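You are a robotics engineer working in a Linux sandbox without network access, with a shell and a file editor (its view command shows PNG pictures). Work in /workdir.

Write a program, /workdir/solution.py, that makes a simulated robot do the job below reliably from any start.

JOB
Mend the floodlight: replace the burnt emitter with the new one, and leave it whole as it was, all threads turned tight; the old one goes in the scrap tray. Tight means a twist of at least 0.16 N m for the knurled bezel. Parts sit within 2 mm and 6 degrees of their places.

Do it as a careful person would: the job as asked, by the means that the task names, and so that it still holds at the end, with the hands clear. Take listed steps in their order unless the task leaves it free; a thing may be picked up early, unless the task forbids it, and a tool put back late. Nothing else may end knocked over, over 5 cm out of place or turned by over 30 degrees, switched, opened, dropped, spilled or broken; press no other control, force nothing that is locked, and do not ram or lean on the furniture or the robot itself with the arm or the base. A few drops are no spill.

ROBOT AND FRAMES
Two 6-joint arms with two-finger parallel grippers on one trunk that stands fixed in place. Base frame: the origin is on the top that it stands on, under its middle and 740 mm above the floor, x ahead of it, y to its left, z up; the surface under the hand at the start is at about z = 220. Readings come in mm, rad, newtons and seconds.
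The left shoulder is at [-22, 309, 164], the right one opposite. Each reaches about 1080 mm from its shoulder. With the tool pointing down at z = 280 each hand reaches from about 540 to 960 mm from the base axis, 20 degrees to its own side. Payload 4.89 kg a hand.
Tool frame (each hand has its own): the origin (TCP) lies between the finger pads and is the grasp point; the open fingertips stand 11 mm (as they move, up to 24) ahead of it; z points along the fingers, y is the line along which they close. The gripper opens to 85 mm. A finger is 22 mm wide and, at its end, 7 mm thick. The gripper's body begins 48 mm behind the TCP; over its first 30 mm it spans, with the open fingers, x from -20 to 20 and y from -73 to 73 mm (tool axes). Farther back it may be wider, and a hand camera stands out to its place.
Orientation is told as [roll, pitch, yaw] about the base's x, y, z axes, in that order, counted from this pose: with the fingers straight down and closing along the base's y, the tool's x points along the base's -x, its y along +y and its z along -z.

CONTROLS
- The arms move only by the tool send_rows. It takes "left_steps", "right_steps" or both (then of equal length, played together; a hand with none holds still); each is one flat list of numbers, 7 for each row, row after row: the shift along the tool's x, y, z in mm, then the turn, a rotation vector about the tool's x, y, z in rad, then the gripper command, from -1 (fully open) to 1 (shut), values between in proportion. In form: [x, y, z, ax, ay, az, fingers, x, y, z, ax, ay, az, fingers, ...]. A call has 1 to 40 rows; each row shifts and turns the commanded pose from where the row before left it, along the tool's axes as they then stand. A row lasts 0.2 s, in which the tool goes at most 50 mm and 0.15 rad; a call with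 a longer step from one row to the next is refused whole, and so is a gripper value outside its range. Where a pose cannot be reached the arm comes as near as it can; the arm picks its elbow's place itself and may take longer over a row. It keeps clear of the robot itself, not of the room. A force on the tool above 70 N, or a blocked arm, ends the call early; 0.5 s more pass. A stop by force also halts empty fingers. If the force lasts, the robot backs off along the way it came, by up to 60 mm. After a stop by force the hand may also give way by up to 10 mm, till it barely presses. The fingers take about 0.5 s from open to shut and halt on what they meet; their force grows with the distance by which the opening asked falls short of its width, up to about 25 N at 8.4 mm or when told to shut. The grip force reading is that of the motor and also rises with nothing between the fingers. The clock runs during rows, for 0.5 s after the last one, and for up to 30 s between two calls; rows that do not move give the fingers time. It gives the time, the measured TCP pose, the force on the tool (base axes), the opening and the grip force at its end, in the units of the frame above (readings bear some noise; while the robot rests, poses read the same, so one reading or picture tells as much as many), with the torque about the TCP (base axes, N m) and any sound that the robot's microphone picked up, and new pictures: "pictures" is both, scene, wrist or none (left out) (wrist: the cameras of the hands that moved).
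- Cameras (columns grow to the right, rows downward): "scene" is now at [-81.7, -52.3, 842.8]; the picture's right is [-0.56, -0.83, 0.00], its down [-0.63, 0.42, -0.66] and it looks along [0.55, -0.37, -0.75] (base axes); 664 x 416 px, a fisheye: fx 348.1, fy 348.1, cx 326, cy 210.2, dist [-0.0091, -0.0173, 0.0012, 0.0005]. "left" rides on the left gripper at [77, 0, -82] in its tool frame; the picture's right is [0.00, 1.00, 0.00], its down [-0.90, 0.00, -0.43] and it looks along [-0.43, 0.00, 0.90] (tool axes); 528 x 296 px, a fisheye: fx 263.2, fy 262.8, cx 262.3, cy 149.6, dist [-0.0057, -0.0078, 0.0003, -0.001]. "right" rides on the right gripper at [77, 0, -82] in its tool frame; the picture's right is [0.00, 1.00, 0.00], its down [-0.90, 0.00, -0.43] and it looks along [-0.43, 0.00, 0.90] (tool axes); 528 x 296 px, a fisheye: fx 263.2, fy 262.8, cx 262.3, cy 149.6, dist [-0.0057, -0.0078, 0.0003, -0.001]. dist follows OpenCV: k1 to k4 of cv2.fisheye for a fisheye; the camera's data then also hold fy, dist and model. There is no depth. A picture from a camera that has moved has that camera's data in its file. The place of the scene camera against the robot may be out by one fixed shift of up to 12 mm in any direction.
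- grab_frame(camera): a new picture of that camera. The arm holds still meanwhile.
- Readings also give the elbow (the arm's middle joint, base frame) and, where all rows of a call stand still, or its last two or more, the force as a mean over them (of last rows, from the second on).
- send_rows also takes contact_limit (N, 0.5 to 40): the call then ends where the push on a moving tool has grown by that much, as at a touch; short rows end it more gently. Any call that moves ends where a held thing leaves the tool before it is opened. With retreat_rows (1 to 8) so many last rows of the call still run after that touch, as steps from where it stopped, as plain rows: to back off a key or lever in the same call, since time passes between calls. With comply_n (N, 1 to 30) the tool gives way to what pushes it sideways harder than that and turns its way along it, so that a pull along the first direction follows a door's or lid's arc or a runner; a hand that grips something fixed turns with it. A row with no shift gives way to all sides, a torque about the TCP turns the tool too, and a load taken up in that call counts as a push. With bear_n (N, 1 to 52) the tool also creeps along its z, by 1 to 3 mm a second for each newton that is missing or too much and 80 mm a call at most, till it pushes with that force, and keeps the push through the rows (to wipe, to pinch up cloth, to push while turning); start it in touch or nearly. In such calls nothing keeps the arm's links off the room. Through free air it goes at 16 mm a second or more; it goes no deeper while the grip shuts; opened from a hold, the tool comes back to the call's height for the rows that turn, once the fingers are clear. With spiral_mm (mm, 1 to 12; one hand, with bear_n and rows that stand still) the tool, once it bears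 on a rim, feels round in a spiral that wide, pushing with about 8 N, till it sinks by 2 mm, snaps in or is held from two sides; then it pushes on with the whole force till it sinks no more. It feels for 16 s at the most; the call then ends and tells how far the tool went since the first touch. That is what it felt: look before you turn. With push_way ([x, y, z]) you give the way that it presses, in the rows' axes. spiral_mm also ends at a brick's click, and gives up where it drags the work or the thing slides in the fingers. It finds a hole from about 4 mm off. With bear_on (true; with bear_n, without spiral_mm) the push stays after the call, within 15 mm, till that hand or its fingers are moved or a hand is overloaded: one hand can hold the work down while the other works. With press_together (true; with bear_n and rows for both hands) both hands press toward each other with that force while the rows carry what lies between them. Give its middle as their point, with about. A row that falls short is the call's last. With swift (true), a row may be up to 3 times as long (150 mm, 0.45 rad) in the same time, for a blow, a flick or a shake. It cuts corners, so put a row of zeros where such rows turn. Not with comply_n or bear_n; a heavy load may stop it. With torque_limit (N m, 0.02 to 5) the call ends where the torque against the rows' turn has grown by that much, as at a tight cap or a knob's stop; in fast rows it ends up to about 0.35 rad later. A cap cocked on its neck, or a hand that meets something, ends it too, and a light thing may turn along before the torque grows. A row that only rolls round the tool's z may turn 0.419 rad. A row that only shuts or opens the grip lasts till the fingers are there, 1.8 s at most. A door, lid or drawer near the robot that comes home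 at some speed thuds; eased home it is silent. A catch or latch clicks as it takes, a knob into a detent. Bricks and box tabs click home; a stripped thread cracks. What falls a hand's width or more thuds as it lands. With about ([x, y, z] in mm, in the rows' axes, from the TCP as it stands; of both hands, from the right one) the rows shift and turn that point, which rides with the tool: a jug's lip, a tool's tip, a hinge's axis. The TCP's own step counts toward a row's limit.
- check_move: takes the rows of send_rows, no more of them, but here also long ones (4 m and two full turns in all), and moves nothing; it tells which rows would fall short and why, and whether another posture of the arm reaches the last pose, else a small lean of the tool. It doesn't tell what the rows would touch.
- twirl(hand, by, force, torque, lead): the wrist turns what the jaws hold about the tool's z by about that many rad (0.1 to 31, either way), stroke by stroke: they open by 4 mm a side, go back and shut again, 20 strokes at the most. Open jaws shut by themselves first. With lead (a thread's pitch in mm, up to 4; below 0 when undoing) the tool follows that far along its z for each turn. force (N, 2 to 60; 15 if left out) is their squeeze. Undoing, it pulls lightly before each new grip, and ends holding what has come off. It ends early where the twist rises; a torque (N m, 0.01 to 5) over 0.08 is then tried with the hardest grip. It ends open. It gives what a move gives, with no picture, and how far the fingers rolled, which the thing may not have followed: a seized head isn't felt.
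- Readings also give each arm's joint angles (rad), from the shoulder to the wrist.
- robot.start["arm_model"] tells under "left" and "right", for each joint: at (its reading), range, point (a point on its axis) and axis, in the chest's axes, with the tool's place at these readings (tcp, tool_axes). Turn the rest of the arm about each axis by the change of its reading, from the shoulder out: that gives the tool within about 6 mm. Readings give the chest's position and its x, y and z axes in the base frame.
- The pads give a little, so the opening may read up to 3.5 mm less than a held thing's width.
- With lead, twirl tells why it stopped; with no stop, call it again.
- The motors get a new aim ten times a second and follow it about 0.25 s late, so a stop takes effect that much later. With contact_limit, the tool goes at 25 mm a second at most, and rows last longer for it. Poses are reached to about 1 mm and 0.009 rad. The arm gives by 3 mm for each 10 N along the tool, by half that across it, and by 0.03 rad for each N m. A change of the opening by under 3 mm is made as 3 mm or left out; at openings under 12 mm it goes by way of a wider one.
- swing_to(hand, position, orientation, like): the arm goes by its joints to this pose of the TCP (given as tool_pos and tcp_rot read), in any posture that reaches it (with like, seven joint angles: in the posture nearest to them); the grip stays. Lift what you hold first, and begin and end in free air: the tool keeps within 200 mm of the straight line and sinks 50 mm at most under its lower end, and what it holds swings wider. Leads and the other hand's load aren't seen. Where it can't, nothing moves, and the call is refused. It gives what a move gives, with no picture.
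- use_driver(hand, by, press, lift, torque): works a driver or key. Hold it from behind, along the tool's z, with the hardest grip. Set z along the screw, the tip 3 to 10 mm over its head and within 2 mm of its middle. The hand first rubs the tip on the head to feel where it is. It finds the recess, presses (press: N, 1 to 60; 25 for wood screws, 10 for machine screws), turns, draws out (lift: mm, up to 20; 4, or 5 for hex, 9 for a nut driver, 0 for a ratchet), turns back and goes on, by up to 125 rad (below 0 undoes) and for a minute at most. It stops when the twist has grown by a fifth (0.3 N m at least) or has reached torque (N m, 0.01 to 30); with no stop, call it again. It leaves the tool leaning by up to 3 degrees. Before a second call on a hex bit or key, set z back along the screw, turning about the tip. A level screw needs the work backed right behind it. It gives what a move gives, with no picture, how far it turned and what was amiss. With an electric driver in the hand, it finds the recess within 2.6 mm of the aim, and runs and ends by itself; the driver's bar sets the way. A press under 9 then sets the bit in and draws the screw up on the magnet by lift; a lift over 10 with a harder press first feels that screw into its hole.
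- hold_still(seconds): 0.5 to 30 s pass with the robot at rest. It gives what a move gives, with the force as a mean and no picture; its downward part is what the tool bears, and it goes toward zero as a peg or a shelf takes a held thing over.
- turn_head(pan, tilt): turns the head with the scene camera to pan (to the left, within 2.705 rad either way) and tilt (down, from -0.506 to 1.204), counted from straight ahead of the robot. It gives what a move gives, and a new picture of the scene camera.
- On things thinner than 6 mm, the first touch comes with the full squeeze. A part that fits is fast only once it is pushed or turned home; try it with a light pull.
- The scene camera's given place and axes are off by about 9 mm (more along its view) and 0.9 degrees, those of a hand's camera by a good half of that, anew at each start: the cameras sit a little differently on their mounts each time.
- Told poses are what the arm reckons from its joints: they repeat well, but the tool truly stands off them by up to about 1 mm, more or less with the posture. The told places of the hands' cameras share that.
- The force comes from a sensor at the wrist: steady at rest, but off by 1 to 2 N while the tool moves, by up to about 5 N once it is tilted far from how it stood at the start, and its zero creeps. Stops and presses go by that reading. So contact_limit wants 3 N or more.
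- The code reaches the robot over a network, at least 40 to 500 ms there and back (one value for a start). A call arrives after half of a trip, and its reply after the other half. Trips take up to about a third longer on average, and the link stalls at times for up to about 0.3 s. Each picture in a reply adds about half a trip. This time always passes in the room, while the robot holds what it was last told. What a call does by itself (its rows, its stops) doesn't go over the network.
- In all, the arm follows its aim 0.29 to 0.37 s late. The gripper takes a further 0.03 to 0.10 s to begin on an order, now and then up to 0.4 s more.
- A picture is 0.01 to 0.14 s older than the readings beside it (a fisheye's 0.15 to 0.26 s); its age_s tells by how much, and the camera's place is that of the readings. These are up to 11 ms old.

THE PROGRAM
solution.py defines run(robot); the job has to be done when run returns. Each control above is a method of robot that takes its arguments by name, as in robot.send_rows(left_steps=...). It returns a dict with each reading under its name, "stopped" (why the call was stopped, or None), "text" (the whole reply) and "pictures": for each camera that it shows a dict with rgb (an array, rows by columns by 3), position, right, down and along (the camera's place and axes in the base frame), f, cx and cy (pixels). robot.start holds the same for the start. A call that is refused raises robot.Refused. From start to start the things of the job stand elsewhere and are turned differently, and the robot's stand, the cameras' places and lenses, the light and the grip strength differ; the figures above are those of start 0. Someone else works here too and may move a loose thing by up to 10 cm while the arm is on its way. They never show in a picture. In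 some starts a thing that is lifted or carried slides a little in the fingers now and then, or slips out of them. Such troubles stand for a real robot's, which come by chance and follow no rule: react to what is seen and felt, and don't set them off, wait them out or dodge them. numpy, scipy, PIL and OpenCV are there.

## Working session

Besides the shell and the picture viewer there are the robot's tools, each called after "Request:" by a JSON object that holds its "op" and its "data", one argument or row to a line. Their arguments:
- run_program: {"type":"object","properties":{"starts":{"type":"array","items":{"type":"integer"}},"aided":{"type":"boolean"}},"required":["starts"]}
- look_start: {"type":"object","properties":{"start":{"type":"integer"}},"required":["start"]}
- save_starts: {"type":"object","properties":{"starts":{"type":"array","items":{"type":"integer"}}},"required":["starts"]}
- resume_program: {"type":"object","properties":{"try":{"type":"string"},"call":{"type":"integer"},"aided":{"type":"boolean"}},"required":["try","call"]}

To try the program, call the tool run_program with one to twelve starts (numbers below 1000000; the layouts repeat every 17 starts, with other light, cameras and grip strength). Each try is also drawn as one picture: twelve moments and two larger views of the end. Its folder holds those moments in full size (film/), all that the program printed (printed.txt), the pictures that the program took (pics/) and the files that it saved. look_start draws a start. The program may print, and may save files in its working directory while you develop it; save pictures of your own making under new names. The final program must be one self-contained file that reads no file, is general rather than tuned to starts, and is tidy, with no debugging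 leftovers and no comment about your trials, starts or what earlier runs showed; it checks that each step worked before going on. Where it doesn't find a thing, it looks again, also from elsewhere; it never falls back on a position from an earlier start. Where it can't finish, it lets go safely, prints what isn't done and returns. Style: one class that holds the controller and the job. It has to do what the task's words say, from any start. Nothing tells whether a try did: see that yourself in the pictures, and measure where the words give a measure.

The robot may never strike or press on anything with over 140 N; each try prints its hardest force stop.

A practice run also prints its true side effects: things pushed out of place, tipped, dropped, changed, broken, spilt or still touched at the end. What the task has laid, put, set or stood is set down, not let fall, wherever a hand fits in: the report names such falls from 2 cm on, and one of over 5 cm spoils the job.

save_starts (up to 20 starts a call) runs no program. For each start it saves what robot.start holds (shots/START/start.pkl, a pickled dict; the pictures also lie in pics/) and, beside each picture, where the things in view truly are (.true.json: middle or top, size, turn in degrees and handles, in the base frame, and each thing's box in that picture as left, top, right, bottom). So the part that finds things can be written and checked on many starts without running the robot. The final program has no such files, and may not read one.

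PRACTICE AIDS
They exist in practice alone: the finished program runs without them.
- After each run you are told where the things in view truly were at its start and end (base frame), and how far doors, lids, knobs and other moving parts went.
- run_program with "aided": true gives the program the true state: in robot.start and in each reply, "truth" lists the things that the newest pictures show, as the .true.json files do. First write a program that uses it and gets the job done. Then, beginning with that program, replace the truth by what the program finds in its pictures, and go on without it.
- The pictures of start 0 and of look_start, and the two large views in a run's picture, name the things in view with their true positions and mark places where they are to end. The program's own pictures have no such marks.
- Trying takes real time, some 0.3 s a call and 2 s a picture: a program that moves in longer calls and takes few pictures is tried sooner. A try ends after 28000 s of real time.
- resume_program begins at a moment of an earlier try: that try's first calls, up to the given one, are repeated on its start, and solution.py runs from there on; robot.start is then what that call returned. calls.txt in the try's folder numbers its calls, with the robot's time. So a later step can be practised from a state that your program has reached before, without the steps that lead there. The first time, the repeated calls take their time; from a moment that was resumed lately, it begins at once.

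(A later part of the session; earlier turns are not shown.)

Request:
{"op": "run_program", "data": {
  "starts": [30,31,32,33,34,35],
  "aided": true
}}

```text
start 30: the program ran to its end; ended at 686 s after 399 calls; force stops 0; side effects: none; picture: runs/077_start30/film.png
truly, at the start (base frame, mm): floodlight housing middle [134.0, -245.0, 39.0], turned -43.0 degrees; emitter middle [213.0, -90.0, 8.0], turned 154.0 degrees; lens plate middle [134.0, -245.0, 78.0], turned -43.0 degrees; knurled bezel middle [134.0, -245.0, 72.0], turned -43.0 degrees; burnt emitter middle [134.0, -245.0, 77.0], turned -43.0 degrees; flood scrap top [274.0, -371.0, 4.0], turned -91.0 degrees; leaflet middle [471.0, -259.0, 133.0], turned -89.0 degrees; ribbed block middle [257.0, -55.0, 8.0], turned -53.0 degrees; ribbed block middle [169.0, -122.0, 8.0], turned -53.0 degrees; scrap tray middle [274.0, -371.0, 14.0], turned -91.0 degrees; leaflet middle [487.0, 290.0, 133.0], turned -90.0 degrees
truly, at the end (base frame, mm): floodlight housing middle [136.0, -244.0, 39.0], turned -44.0 degrees; emitter middle [136.0, -243.0, 76.0], turned -45.0 degrees; lens plate middle [136.0, -243.0, 77.0], turned -45.0 degrees; knurled bezel middle [136.0, -244.0, 71.0], turned -139.0 degrees; burnt emitter middle [277.0, -371.0, 12.0], turned -43.0 degrees; flood scrap top [274.0, -371.0, 4.0], turned -91.0 degrees; ribbed block middle [169.0, -122.0, 8.0], turned -53.0 degrees; white keypad middle [28.0, -105.0, 8.0], turned -89.0 degrees; scrap tray middle [274.0, -371.0, 14.0], turned -91.0 degrees; ribbed block middle [257.0, -55.0, 8.0], turned -53.0 degrees; leaflet middle [471.0, -259.0, 133.0], turned -89.0 degrees
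The bezel took 0.46 N m.
The floodlight is mended.
calls 399 checks 80 pics 70 flo[136,-243,39]-44/0 knu[136,-243,71]-130/0 len[136,-243,77]-44/0 bur[277,-371,12]-43/0 emi[136,-243,77]-44/0

start 31: the program ran to its end; ended at 667 s after 412 calls; force stops 0; side effects: none; picture: runs/077_start31/film.png
truly, at the start (base frame, mm): floodlight housing middle [199.0, -193.0, 39.0], turned -71.0 degrees; emitter middle [168.0, -101.0, 8.0], turned -15.0 degrees; lens plate middle [199.0, -193.0, 78.0], turned -71.0 degrees; knurled bezel middle [199.0, -193.0, 72.0], turned -71.0 degrees; burnt emitter middle [199.0, -193.0, 77.0], turned -71.0 degrees; flood scrap top [268.0, -406.0, 4.0], turned -61.0 degrees; leaflet middle [467.0, -206.0, 133.0], turned -91.0 degrees; scrap tray middle [268.0, -406.0, 14.0], turned -61.0 degrees; ribbed block middle [248.0, -30.0, 8.0], turned -90.0 degrees; leaflet middle [487.0, 290.0, 133.0], turned -90.0 degrees
truly, at the end (base frame, mm): floodlight housing middle [198.0, -194.0, 39.0], turned -76.0 degrees; emitter middle [198.0, -194.0, 77.0], turned -76.0 degrees; lens plate middle [198.0, -194.0, 78.0], turned -76.0 degrees; knurled bezel middle [198.0, -194.0, 72.0], turned -85.0 degrees; burnt emitter middle [271.0, -404.0, 12.0], turned -72.0 degrees; flood scrap top [268.0, -406.0, 4.0], turned -61.0 degrees; ribbed block middle [248.0, -30.0, 8.0], turned -90.0 degrees; ribbed block middle [138.0, -30.0, 8.0], turned -90.0 degrees; white keypad middle [28.0, -105.0, 8.0], turned -89.0 degrees; leaflet middle [467.0, -206.0, 133.0], turned -91.0 degrees; scrap tray middle [268.0, -406.0, 14.0], turned -61.0 degrees
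The bezel took 0.49 N m.
The floodlight is mended.
calls 412 checks 79 pics 75 flo[198,-194,39]-75/0 knu[198,-194,72]-84/0 len[198,-194,78]-75/0 bur[271,-404,12]-72/0 emi[198,-195,77]-75/0

start 32: the program ran to its end; ended at 704 s after 429 calls; force stops 0; side effects: none; picture: runs/077_start32/film.png
truly, at the start (base frame, mm): floodlight housing middle [160.0, -122.0, 39.0], turned -24.0 degrees; emitter middle [142.0, 34.0, 12.0], turned -179.0 degrees; lens plate middle [160.0, -122.0, 78.0], turned -24.0 degrees; knurled bezel middle [160.0, -122.0, 72.0], turned -24.0 degrees; burnt emitter middle [160.0, -122.0, 77.0], turned -24.0 degrees; flood scrap top [225.0, -304.0, 4.0], turned -65.0 degrees; leaflet middle [477.0, -233.0, 133.0], turned -90.0 degrees; ribbed block middle [248.0, -30.0, 8.0], turned -90.0 degrees; leaflet middle [487.0, 290.0, 133.0], turned -90.0 degrees; scrap tray middle [225.0, -304.0, 14.0], turned -65.0 degrees; ribbed block middle [138.0, -21.0, 8.0], turned -57.0 degrees
truly, at the end (base frame, mm): floodlight housing middle [161.0, -121.0, 39.0], turned -24.0 degrees; emitter middle [162.0, -121.0, 77.0], turned -25.0 degrees; lens plate middle [161.0, -121.0, 78.0], turned -25.0 degrees; knurled bezel middle [161.0, -121.0, 72.0], turned -10.0 degrees; burnt emitter middle [226.0, -300.0, 12.0], turned -24.0 degrees; flood scrap top [225.0, -304.0, 4.0], turned -65.0 degrees; ribbed block middle [138.0, -21.0, 8.0], turned -57.0 degrees; ribbed block middle [248.0, -30.0, 8.0], turned -90.0 degrees; white keypad middle [28.0, -105.0, 8.0], turned -89.0 degrees; scrap tray middle [225.0, -304.0, 14.0], turned -65.0 degrees; leaflet middle [477.0, -233.0, 133.0], turned -90.0 degrees
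truly, parts that move: brown mailer right inner wall turns from 90 (shut) to 0 (open) degrees: 0 at the start, 0 to 0 on the way, 0 at the end; brown mailer right wall top turns from 90 (shut) to 0 (open) degrees: 0 at the start, 0 to 0 on the way, 0 at the end; brown mailer right outer wall turns from 90 (shut) to 0 (open) degrees: -0 at the start, -0 to -0 on the way, -0 at the end; brown mailer right back ear turns from 90 (shut) to 0 (open) degrees: 0 at the start, 0 to 0 on the way, 0 at the end; brown mailer right front ear turns from 90 (shut) to 0 (open) degrees: -0 at the start, -0 to -0 on the way, -0 at the end; brown mailer right lid wing turns from 90 (shut) to 0 (open) degrees: 0 at the start, 0 to 0 on the way, 0 at the end
Trouble: the new emitter has been moved.
The bezel took 0.48 N m.
The floodlight is mended.
calls 429 checks 87 pics 80 flo[161,-121,39]-24/0 knu[161,-121,72]-9/0 len[161,-121,78]-25/0 bur[226,-300,12]-24/0 emi[162,-121,77]-24/0

start 33: the program ran to its end; ended at 937 s after 466 calls; force stops 0; side effects: none; picture: runs/077_start33/film.png
truly, at the start (base frame, mm): floodlight housing middle [179.0, -170.0, 39.0], turned -145.0 degrees; emitter middle [115.0, -54.0, 13.0], turned -86.0 degrees; lens plate middle [179.0, -170.0, 78.0], turned -145.0 degrees; knurled bezel middle [179.0, -170.0, 72.0], turned -145.0 degrees; burnt emitter middle [179.0, -170.0, 77.0], turned -145.0 degrees; flood scrap top [230.0, -401.0, 4.0], turned -87.0 degrees; leaflet middle [477.0, -195.0, 133.0], turned -91.0 degrees; ribbed block middle [248.0, -30.0, 8.0], turned -90.0 degrees; leaflet middle [487.0, 290.0, 133.0], turned -90.0 degrees; scrap tray middle [230.0, -401.0, 14.0], turned -87.0 degrees
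truly, at the end (base frame, mm): floodlight housing middle [182.0, -170.0, 39.0], turned -147.0 degrees; emitter middle [182.0, -170.0, 76.0], turned -148.0 degrees; lens plate middle [181.0, -170.0, 77.0], turned -147.0 degrees; knurled bezel middle [182.0, -170.0, 71.0], turned 109.0 degrees; burnt emitter middle [232.0, -398.0, 12.0], turned -142.0 degrees; flood scrap top [230.0, -401.0, 4.0], turned -87.0 degrees; ribbed block middle [248.0, -30.0, 8.0], turned -90.0 degrees; white keypad middle [28.0, -105.0, 8.0], turned -89.0 degrees; ribbed block middle [121.0, -10.0, 8.0], turned -75.0 degrees; scrap tray middle [230.0, -401.0, 14.0], turned -87.0 degrees; leaflet middle [477.0, -195.0, 133.0], turned -91.0 degrees
      #262 498s stopped in row 11 (left hand): the held thing left the tool; the commanded pose is now the measured one None [] [ 148. -191.  139.]
Trouble: the new emitter slipped out of the fingers.
The bezel took 0.46 N m.
The floodlight is mended.
calls 466 checks 89 pics 86 flo[182,-170,39]-147/0 knu[182,-170,71]116/0 len[181,-170,77]-147/0 bur[232,-398,12]-142/0 emi[182,-169,76]-147/0

start 34: the program ran to its end; ended at 665 s after 411 calls; force stops 0; side effects: none; picture: runs/077_start34/film.png
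truly, at the start (base frame, mm): floodlight housing middle [126.0, -208.0, 39.0], turned -70.0 degrees; emitter middle [129.0, 37.0, 13.0], turned 113.0 degrees; lens plate middle [126.0, -208.0, 78.0], turned -70.0 degrees; knurled bezel middle [126.0, -208.0, 72.0], turned -70.0 degrees; burnt emitter middle [126.0, -208.0, 77.0], turned -70.0 degrees; flood scrap top [283.0, -393.0, 4.0], turned -82.0 degrees; leaflet middle [479.0, -165.0, 133.0], turned -90.0 degrees; ribbed block middle [248.0, -30.0, 8.0], turned -90.0 degrees; leaflet middle [487.0, 290.0, 133.0], turned -90.0 degrees; scrap tray middle [283.0, -393.0, 14.0], turned -82.0 degrees; ribbed block middle [164.0, -4.0, 8.0], turned -90.0 degrees; top tool cabinet drawer middle [251.0, -900.0, 132.0], slid to 0.0 (shut 0.0, open 375.0)
truly, at the end (base frame, mm): floodlight housing middle [124.0, -207.0, 39.0], turned -73.0 degrees; emitter middle [124.0, -207.0, 77.0], turned -72.0 degrees; lens plate middle [124.0, -208.0, 78.0], turned -73.0 degrees; knurled bezel middle [124.0, -207.0, 71.0], turned -98.0 degrees; burnt emitter middle [285.0, -393.0, 12.0], turned -70.0 degrees; flood scrap top [283.0, -393.0, 4.0], turned -82.0 degrees; white keypad middle [28.0, -105.0, 8.0], turned -89.0 degrees; ribbed block middle [164.0, -4.0, 8.0], turned -89.0 degrees; ribbed block middle [248.0, -30.0, 8.0], turned -90.0 degrees; scrap tray middle [283.0, -393.0, 14.0], turned -82.0 degrees; leaflet middle [479.0, -165.0, 133.0], turned -90.0 degrees
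truly, parts that move: top tool cabinet drawer slides from 0 (shut) to 375 (open) mm: 0 at the start, 0 to 0 on the way, 0 at the end; brown mailer right inner wall turns from 90 (shut) to 0 (open) degrees: 0 at the start, 0 to 0 on the way, 0 at the end; brown mailer right wall top turns from 90 (shut) to 0 (open) degrees: 0 at the start, 0 to 0 on the way, 0 at the end; brown mailer right outer wall turns from 90 (shut) to 0 (open) degrees: -0 at the start, -0 to -0 on the way, -0 at the end
The bezel took 0.47 N m.
The floodlight is mended.
calls 411 checks 79 pics 75 flo[124,-207,39]-72/0 knu[124,-207,71]-98/0 len[124,-207,78]-72/0 bur[285,-393,12]-70/0 emi[124,-207,77]-72/0

start 35: the program ran to its end; ended at 683 s after 401 calls; force stops 0; side effects: none; picture: runs/077_start35/film.png
truly, at the start (base frame, mm): floodlight housing middle [232.0, -243.0, 39.0], turned -96.0 degrees; emitter middle [95.0, -179.0, 8.0], turned -178.0 degrees; lens plate middle [232.0, -243.0, 78.0], turned -96.0 degrees; knurled bezel middle [232.0, -243.0, 72.0], turned -96.0 degrees; burnt emitter middle [232.0, -243.0, 77.0], turned -96.0 degrees; flood scrap top [220.0, -392.0, 4.0], turned -83.0 degrees; top tool cabinet drawer middle [251.0, -900.0, 132.0], slid to 0.0 (shut 0.0, open 375.0); leaflet middle [465.0, -163.0, 133.0], turned -90.0 degrees; second tool cabinet drawer middle [251.0, -900.0, 39.0], slid to 0.0 (shut 0.0, open 375.0); ribbed block middle [248.0, -30.0, 8.0], turned -90.0 degrees; leaflet middle [487.0, 290.0, 133.0], turned -90.0 degrees; ribbed block middle [138.0, -30.0, 8.0], turned -90.0 degrees; third tool cabinet drawer middle [251.0, -900.0, -55.0], slid to 0.0 (shut 0.0, open 375.0)
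truly, at the end (base frame, mm): floodlight housing middle [232.0, -241.0, 39.0], turned -95.0 degrees; emitter middle [232.0, -241.0, 76.0], turned -95.0 degrees; lens plate middle [232.0, -240.0, 77.0], turned -95.0 degrees; knurled bezel middle [232.0, -241.0, 71.0], turned 154.0 degrees; burnt emitter middle [223.0, -390.0, 12.0], turned -113.0 degrees; flood scrap top [220.0, -392.0, 4.0], turned -83.0 degrees; scrap tray middle [220.0, -392.0, 14.0], turned -83.0 degrees; leaflet middle [465.0, -163.0, 133.0], turned -90.0 degrees; ribbed block middle [248.0, -30.0, 8.0], turned -90.0 degrees; ribbed block middle [138.0, -30.0, 8.0], turned -90.0 degrees; white keypad middle [28.0, -105.0, 8.0], turned -89.0 degrees
truly, parts that move: top tool cabinet drawer slides from 0 (shut) to 375 (open) mm: 0 at the start, 0 to 0 on the way, 0 at the end; second tool cabinet drawer slides from 0 (shut) to 375 (open) mm: 0 at the start, 0 to 0 on the way, 0 at the end; third tool cabinet drawer slides from 0 (shut) to 375 (open) mm: 0 at the start, 0 to 0 on the way, 0 at the end
The bezel took 0.50 N m.
The floodlight is mended.
calls 401 checks 80 pics 72 flo[231,-240,39]-95/0 knu[231,-240,71]158/0 len[232,-240,77]-94/0 bur[223,-390,12]-113/0 emi[232,-240,76]-95/0
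```

```bash
cd /workdir; ls; wc -l src/*; cat src/g_job.py
```

```text
P14.pkl
P14b.pkl
__pycache__
base_dev.py
build.sh
collect.py
crop.py
data.py
e1.py
e2.py
e3.py
e4.py
e5.py
ed.py
exp.py
exp_head.py
geo.py
last.sh
lib.py
mkx.py
mont.py
mounts.pkl
pics
pl.sh
runs
shots
show.py
solution.py
src
src_v42
src_v51
src_v77
start0
summ.py
t1.py
t10.py
t11.py
t12.py
t13.py
t14.py
t15.py
t16.py
t17.py
t2.py
t3.py
t4.py
t5.py
t6.py
t7.py
t8.py
t9.py
v
vis0.py
x.sh
xbase.py
zoom.py
  111 src/a_geometry.py
  137 src/b_shapes.py
  269 src/c_vision.py
  106 src/d_bench.py
  221 src/e_motion.py
  174 src/f_looking.py
  384 src/g_job.py
   61 src/z_dev.py
 1463 total
    # ------------------------------------------------------------------------ handling

    def seat_of(self, part):
        return self.poses[HOUSING] @ standing(0, 0, part.seat, self.emitter_turn * (part is NEW))

    def beyond_wrist(self, part, hold):
        """By what angle the wrist falls short of seating a part that is held so."""
        low, high = self.housing_yaws()
        yaw = tool_numbers(self.seat_of(part) @ inverse(hold))[5]
        return 0 if part is BEZEL else max(low - yaw, yaw - high, 0)

    def grasps_from_above(self, part, pose, to_seat):
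        """Yields (cost, grasp) for an upright part.

        An emitter is taken with its pin holes beside the fingers, or else higher than the pins.
        """
        for yaw in YAWS:
            over_pins = part in (BURNT, NEW) and abs(np.cos(yaw - yaw_of(pose))) < 0.87
            grasp = pose @ hand_at(0, 0, part.depth + 5 * over_pins, yaw - yaw_of(pose))
            awkward = to_seat and self.beyond_wrist(part, inverse(grasp) @ pose) > 0
            yield 20 * over_pins + 25 * awkward, grasp

    def grasps_across(self, part, pose):
        """Yields (cost, grasp) for a fallen part: cheap if the wrist can turn it upright, else onto its side."""
        floor, tip = apply(pose, body_points(part))[:, 2].min(), fingertip(2 * part.radius)
        tips = box((-11, 11), (-part.radius - GAP, part.radius + GAP), (tip, tip))
        tipping = np.arctan2(part.radius, part.height / 2)
        for spin, pitch in product(np.arange(36) * np.pi / 18, np.arange(-3.1, 3.15, 0.1)):
            grasp = backed(pose @ hand_at(0, 0, part.waist, spin, pitch), tip - 10)
            if PITCHES[0] < pitch_of(grasp[2, :3]) < PITCHES[1] and abs(grasp[2, 1]) < 0.4:
                lift = max(floor + 1.5 - apply(grasp, tips)[:, 2].min(), 0)
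                tilt = abs(pitch - np.clip(pitch, *PITCHES))
                cost = 40 * (tilt > tipping - 0.2) + 40 * (tilt > np.pi - tipping - 0.1) + 15 * tilt
                if lift < 12:
                    yield cost + 3 * abs(pitch) + 20 * abs(grasp[2, 1]), raised(grasp, lift)

    def take(self, part, pose, to_seat=False):
        """Picks up the part that lies at the pose, and lifts it just clear."""
        width, grasps = part.width, self.grasps_from_above(part, pose, to_seat)
        if tilt_of(pose) > UPRIGHT:
            width, grasps = 2 * part.radius, self.grasps_across(part, pose)
        obstacles = self.obstacles(part)
        self.set_opening(width + GAP)
        grasp = self.go_to_best([
            (cost + abs(tool_numbers(grasp)[5] - self.yaw()) - 2 * self.room(grasp, width + GAP, obstacles),
             [backed(grasp, 45), grasp]) for cost, grasp in grasps])[-1]
        view = self.look()
        seen = fit([view], SHAPES[part], pose, (2, 0, 0, 0.05))[0]
        if support([view], SHAPES[part], seen) < 0.25 or apart(seen, pose) > 2.5:
            raise RuntimeError(f"the {part.name} has been moved")
        if self.close_in(grasp, (18, 8, 0)):
            raise RuntimeError(f"the fingers met something on their way to the {part.name}")
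        if part is LENS and BURNT in self.stack and np.linalg.norm((pose - self.seat_of(LENS))[:3, 3]) < 3:
            self.free_lens(grasp, pose)
        else:
            self.close_on(part, pose, width)
            self.ease_up()
        self.stack.pop(part, None)
        if pose[2, 3] < 3:
            self.clutter &= ~around(pose[:2, 3], part.radius + 8)

    def close_on(self, part, pose, width):
        self.set_opening(0)
        if abs(self.opening() - width) > 3.5:
            self.set_opening(width + GAP)
            raise RuntimeError(f"the fingers missed the {part.name}")
        self.held, self.hold = part, inverse(self.tool()) @ pose
        self.hold[1, 3] = 0

    def ease_up(self):
        """Lifts the held part a little, and sets it back if more than its own weight hangs on it."""
        start, force = self.tool(), self.reading["left_force"][2]
        self.follow([raised(start, 6)], step=2.0)
        if min(force, 0) - 2.5 > self.reading["left_force"][2]:
            part = self.held
            self.follow([start], step=2.0)
            self.let_go()
            raise RuntimeError(f"the {part.name} isn't free yet")

    def free_lens(self, grasp, pose):
        """Lifts the lens plate a little. While the emitter comes along, sets it back and works it loose."""
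        for attempt in range(16):
            self.close_on(LENS, pose, LENS.width)
            before, start = self.look(), self.tool()
            self.ease_up()
            if stub_is_gone(before, self.look(), start @ self.hold):
                return
            self.touch_down(start)
            self.send(WORK_LOOSE)
            self.let_go()
            self.follow([grasp @ rigid((0, 1.5 * (-1) ** attempt, 0))], step=2.0)
        raise RuntimeError("the emitter clings to the lens plate")

    def let_go(self):
        part, self.held = self.held, None
        self.poses[part] = self.tool() @ self.hold
        self.set_opening(self.opening() + GAP)
        self.send(2 * STILL)

    def go_over(self, places, floor, facing=None):
        """Takes the held part over the best of these (cost, place) choices, to face that yaw there.

        Gives the tool's pose that sets it down, as upright as the wrist allows.
        """
        obstacles, options = self.obstacles(None), []
        pitch = np.clip(pitch_of(self.hold[:3, 2]), *PITCHES)
        for (cost, place), yaw in product(places, YAWS):
            spot = resting(self.held, hand_at(0, 0, 0, yaw, pitch) @ self.hold, (*place, floor))
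            goal = spot @ inverse(self.hold)
            cost += 8 * abs(yaw - self.yaw()) if facing is None else 150 * abs(wrap(yaw_of(spot) - facing))
            options.append((cost - 20 * self.room(goal, self.opening() + GAP, obstacles),
                            [self.lifted(levelled(goal)) @ rigid((-25, 0, 0)), self.lifted(goal), goal]))
        return self.go_to_best(options)[-1]

    def free_places(self):
        """(cost, place) for bare spots on the bench where a hand can work, the nearest first."""
        taken = self.clutter | around(self.poses[HOUSING][:2, 3], 65) | around(np.zeros(2), 80)
        taken |= around(self.arm_base("left"), 230) | around(self.arm_base("right"), 190)
        for part, pose in self.poses.items():
            if part is not self.held:
                taken |= around(pose[:2, 3], part.radius + 8)
        room = ndimage.distance_transform_edt(np.pad(~taken, 1))[1:-1, 1:-1] * CELL
        places = BENCH[::12, ::12][(room[::12, ::12] > 52) & (BENCH[::12, ::12, 0] < 300)]
        costs = np.linalg.norm(places - self.tool()[:2, 3], axis=1)
        return [(costs[index], places[index]) for index in np.argsort(costs)[:12]]

    def set_aside(self, facing=None):
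        """Sets the held part down on a bare spot of the bench."""
        for attempt in range(5):
            self.rise()
            spot = self.go_over(self.free_places(), 0, facing) @ self.hold
            if is_bare(self.look_past_load(), spot[:2, 3]) and self.stand(spot, 8 + 5 * attempt):
                return
            self.clutter |= around(spot[:2, 3], 35)
        raise RuntimeError(f"there is no bare spot for the {self.held.name}")

    def stand(self, spot, leeway):
        """Lowers the held part to that pose, and lets go if it bears within the leeway of it."""
        goal = spot @ inverse(self.hold)
        self.follow([self.lifted(goal)])
        if not self.follow([raised(goal, 12)], step=5.0, contact_limit=5):
            self.touch_down(goal)
        borne = self.tool()[2, 3] < goal[2, 3] + leeway
        if borne:
            self.let_go()
        self.rise()
        return borne

    def gauge(self, mouth):
        """Feels how far the held part reaches down, by a touch on the housing beside its way in.

        mouth is the tool's pose where the part would begin to go on. The camera alone can't tell
        a slide along the fingers from one across them.
        """
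        aside = (self.poses[HOUSING] if self.held is NEW else mouth)[:3, 1]
        beside, start = rigid(8 * aside) @ mouth, self.tool()
        if not self.follow([raised(beside, 22), raised(beside, 10)], step=5.0, contact_limit=5):
            self.touch_down(beside)
        self.hold[2, 3] += self.tool()[2, 3] - beside[2, 3]
        self.follow([raised(self.tool(), 10), start], step=8.0)

    def hover(self, part):
        """Takes the held part over the housing, so that the camera sees past it; gives its pose on the seat."""
        self.rise()
        if part is BEZEL:
            goals = [(abs(yaw - self.yaw()), standing(*self.poses[HOUSING][:2, 3], part.seat,
                                                      yaw + yaw_of(DOWN @ self.hold)) @ inverse(self.hold))
                     for yaw in np.linspace(*self.housing_yaws(), 7)]
        else:
            goals = [(turn, self.seat_of(part) @ standing(0, 0, 0, turn) @ inverse(self.hold))
                     for turn in (0, np.pi)]
        height = HOVER_HEIGHT - part.seat
        return self.go_to_best([
            (cost + extra, [raised(goal, height) @ rigid(shift), raised(goal, height), goal])
            for cost, goal in goals for extra, shift in ((0, (-40, 0, 0)), (0.1, (0, 0, -40)))])[-1] @ self.hold

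    def aim(self, target, height):
        """The tool's pose that has the held part at that height over the housing, turned about as the target."""
        housing = self.poses[HOUSING]
        if self.held is BEZEL:
            return standing(*housing[:2, 3], height, yaw_of(self.tool() @ self.hold)) @ inverse(self.hold)
        return raised(nearest_half_turn(housing, target), height) @ inverse(self.hold)

    def seat(self, part):
        """Puts the held part on the housing, and lets go once it has sunk to its place."""
        rest, mouth = part.seat + (4 if part is BEZEL else 0), MOUTHS[part]
        target = self.hover(part)
        views = [self.look_past_load()]
        if not self.housing_in(views, 12):
            raise RuntimeError("the housing has been moved")
        for nudge in [(0, 0), (0, 0), (0.8, 0), (-0.8, 0), (0, 0.8), (0, -0.8)]:
            self.follow([self.aim(target, HOVER_HEIGHT)])
            self.gauge(self.aim(target, mouth))
            if not self.housing_in(views + [self.look_past_load()], 0):
                raise RuntimeError("the housing has been moved")
            goal = self.aim(target, rest) @ rigid((*nudge, 0))
            if not self.close_in(goal, mouth - rest + np.array([16, 9, 3])) and self.touch_down(goal) < 2.5:
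                self.let_go()
                self.stack[part] = rest
                return
            self.follow([raised(goal, mouth - rest + 12)], step=4.0)
        raise RuntimeError(f"the {part.name} doesn't go on")

    # ------------------------------------------------------------------------ the thread

    def over_floodlight(self, yaw, opening, height):
        """Takes the hand over the floodlight, and gives the pose that has the fingertips at that height on it."""
        self.rise()
        self.set_opening(opening)
        self.go_to_best([(0, [hand_at(*self.poses[HOUSING][:2, 3], 140, yaw)])])
        if not self.housing_in([self.look()], 6):
            raise RuntimeError("the floodlight has been moved")
        return hand_at(*self.poses[HOUSING][:2, 3], height + fingertip(opening), yaw)

    def press_rim(self, yaw, press):
        """Presses the fingertips on the bezel's rim, so that the bench holds the housing.

        Gives the twist read in free air.
        """
        goal = self.over_floodlight(yaw, RIM_OPENING, self.stack[BEZEL] + 31.5)
        self.close_in(goal, (12, 4))
        zero = self.reading["left_wrist_torque"][2]
        self.send(8 * STILL, bear_n=press, bear_on=True)
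        height = self.tool()[2, 3] + 0.02 * press  # the fingers give a little
        if self.reading["left_force"][2] < 0.7 * press or abs(height - goal[2, 3]) > 4:
            raise RuntimeError("the fingertips missed the bezel's rim")
        if self.rim_level is None:
            self.rim_level = height
        self.stack[BEZEL] = BEZEL.seat + height - self.rim_level
        return zero

    def turn_rim(self, angle, pace, press, **options):
        """Turns the pressed bezel, above 0 to do it up; tells whether the twist ended that."""
        count, start = int(abs(angle) / pace) + 1, self.yaw()
        stopped = self.send(count * [[0, 0, 0, 0, 0, angle / count]], bear_n=press, bear_on=True, **options)
        self.stack[BEZEL] += THREAD_LEAD * (self.yaw() - start)
        return "torque" in (stopped or "")

    def lift_off(self):
        for _ in range(3):
            if not self.send(3 * [[0, 0, -8, 0, 0, 0]]):
                return

    def bezel_rise(self):
        return self.stack[BEZEL] - BEZEL.seat

    def unscrew(self):
        self.locate_housing()
        low, high = self.housing_yaws()
        if self.bezel_rise() < 0.5:
            self.press_rim(low, 45)
            self.turn_rim(-min(0.8, high - low), 0.06, 45)
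            self.lift_off()
        for _ in range(int(25 / (high - low)) + 2):
            self.press_rim(low, 28)
            rubbed = self.turn_rim(low - high, 0.26, 28, torque_limit=0.12, comply_n=2)
            self.lift_off()
            if self.bezel_rise() > (3.2 if rubbed else 5.5):
                return

    def screw_down(self):
        self.locate_housing()
        low, high = self.housing_yaws()
        for _ in range(int(25 / (high - low)) + 4):
            self.press_rim(high, 28)
            limit = 0.3 if self.bezel_rise() > 3 else 0.12
            firm = self.turn_rim(high - low, 0.15, 28, torque_limit=limit, comply_n=2)
            self.lift_off()
            if firm and self.bezel_rise() < 1.2:
                return
        raise RuntimeError("the bezel doesn't run down its thread")

    def settle_lens(self):
        """Rubs the lens plate down through the bezel: one that sits proud stops the bezel short of its seat."""
        goal = self.over_floodlight(self.yaw(), STUB_OPENING, LENS.seat + LENS.height)
        self.close_in(goal, (16, 7))
        if self.touch_down(goal) > 3:
            raise RuntimeError("the fingertips missed the lens plate")
        self.send(RUB, bear_n=12)
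        self.lift_off()

    def twist_up(self):
        """Does the bezel up in small steps till it is tight or gives no more, and gives the twist."""
        low, high = self.housing_yaws()
        zero, twist, firm_steps = self.press_rim(high, 45), 0.0, 0
        while twist < TIGHT and firm_steps < 10 and self.yaw() > max(low, high - 2.5):
            self.turn_rim(0.025 if twist > 0.1 else 0.05, 0.05, 45)
            twist = self.reading["left_wrist_torque"][2] - zero
            firm_steps += twist > 0.2
        self.lift_off()
        return twist

    def tighten(self):
        self.screw_down()
        self.settle_lens()
        for _ in range(3):
            twist = self.twist_up()
            if twist >= TIGHT and self.bezel_rise() < 1.2:
                print(f"The bezel took {twist:.2f} N m.")
                return
        raise RuntimeError("the bezel doesn't come tight on its seat")

    # ------------------------------------------------------------------------ the job

    def fetch(self, part, to_seat):
        """Takes a part. One that has fallen over, or faces the wrong way for the wrist, is first stood right."""
        for _ in range(5):
            self.take(part, self.locate(part), to_seat)
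            if not self.holds_upright():
                self.set_aside()
            elif to_seat and self.beyond_wrist(part, self.hold) > 0.1:
                self.set_aside(facing=yaw_of(self.seat_of(part)))
            else:
                return
        raise RuntimeError(f"the {part.name} doesn't come upright")

    def take_off(self, part):
        if part is BEZEL and part in self.stack:
            self.unscrew()
        pose = self.locate(part)
        if apart(pose, self.poses[HOUSING]) < 60:
            self.take(part, pose)
            self.set_aside()

    def is_scrapped(self):
        return BURNT not in self.stack and over_tray(self.tray, middle_of(BURNT, self.locate(BURNT))[:2], -20)

    def scrap(self):
        self.locate_tray()
        if self.is_scrapped():
            return
        self.fetch(BURNT, to_seat=False)
        self.rise()
        places = [(np.hypot(x, y), apply(self.tray, (x, y, 0))[:2]) for x, y in product((0, -24, 24), (0, -12, 12))]
        spot = self.go_over(places, TRAY_FLOOR) @ self.hold
        view = self.look_past_load()
        seen = fit([view], TRAY_SHAPE, self.tray, STANDING)[0]
        if support([view], TRAY_SHAPE, seen) < 0.3 or not self.stand(spot, 10):
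            raise RuntimeError("the scrap tray has been moved")
        if not self.is_scrapped():
            raise RuntimeError("the burnt emitter isn't in the tray")

    def put_on(self, part):
        self.fetch(part, to_seat=True)
        self.seat(part)
        height, pose = self.stack[part], self.locate(part)
        if np.linalg.norm((pose - raised(self.poses[HOUSING], height))[:3, 3]) > 1.8 or tilt_of(pose) > 0.03:
            raise RuntimeError(f"the {part.name} doesn't sit right")

    def withdraw(self):
        self.rise()
        self.follow([raised(self.tool(), 80)])

    def persist(self, step, *parts):
        """Does a step, begun with empty fingers, anew after each trouble; tells whether it got done."""
        for _ in range(6):
            try:
                if self.held:
                    self.set_aside()
                step(*parts)
                return True
            except (RuntimeError, self.robot.Refused) as trouble:
                print(f"Trouble: {trouble}.")
        return False

    def run(self):
        steps = [("move the right arm away", self.park_right_arm),
                 ("find the floodlight", self.find_floodlight),
                 ("find the new emitter", self.locate, NEW),
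                 ("take the bezel off", self.take_off, BEZEL),
                 ("take the lens plate off", self.take_off, LENS),
                 ("put the burnt emitter in the scrap tray", self.scrap),
                 ("put the new emitter on", self.put_on, NEW),
                 ("put the lens plate back", self.put_on, LENS),
                 ("put the bezel back", self.put_on, BEZEL),
                 ("tighten the bezel", self.tighten)]
        while steps and self.persist(*steps[0][1:]):
            steps.pop(0)
        self.persist(self.withdraw)
        print("Not done: " + "; ".join(step[0] for step in steps) if steps else "The floodlight is mended.")


def run(robot):
    FloodlightRepair(robot).run()
```

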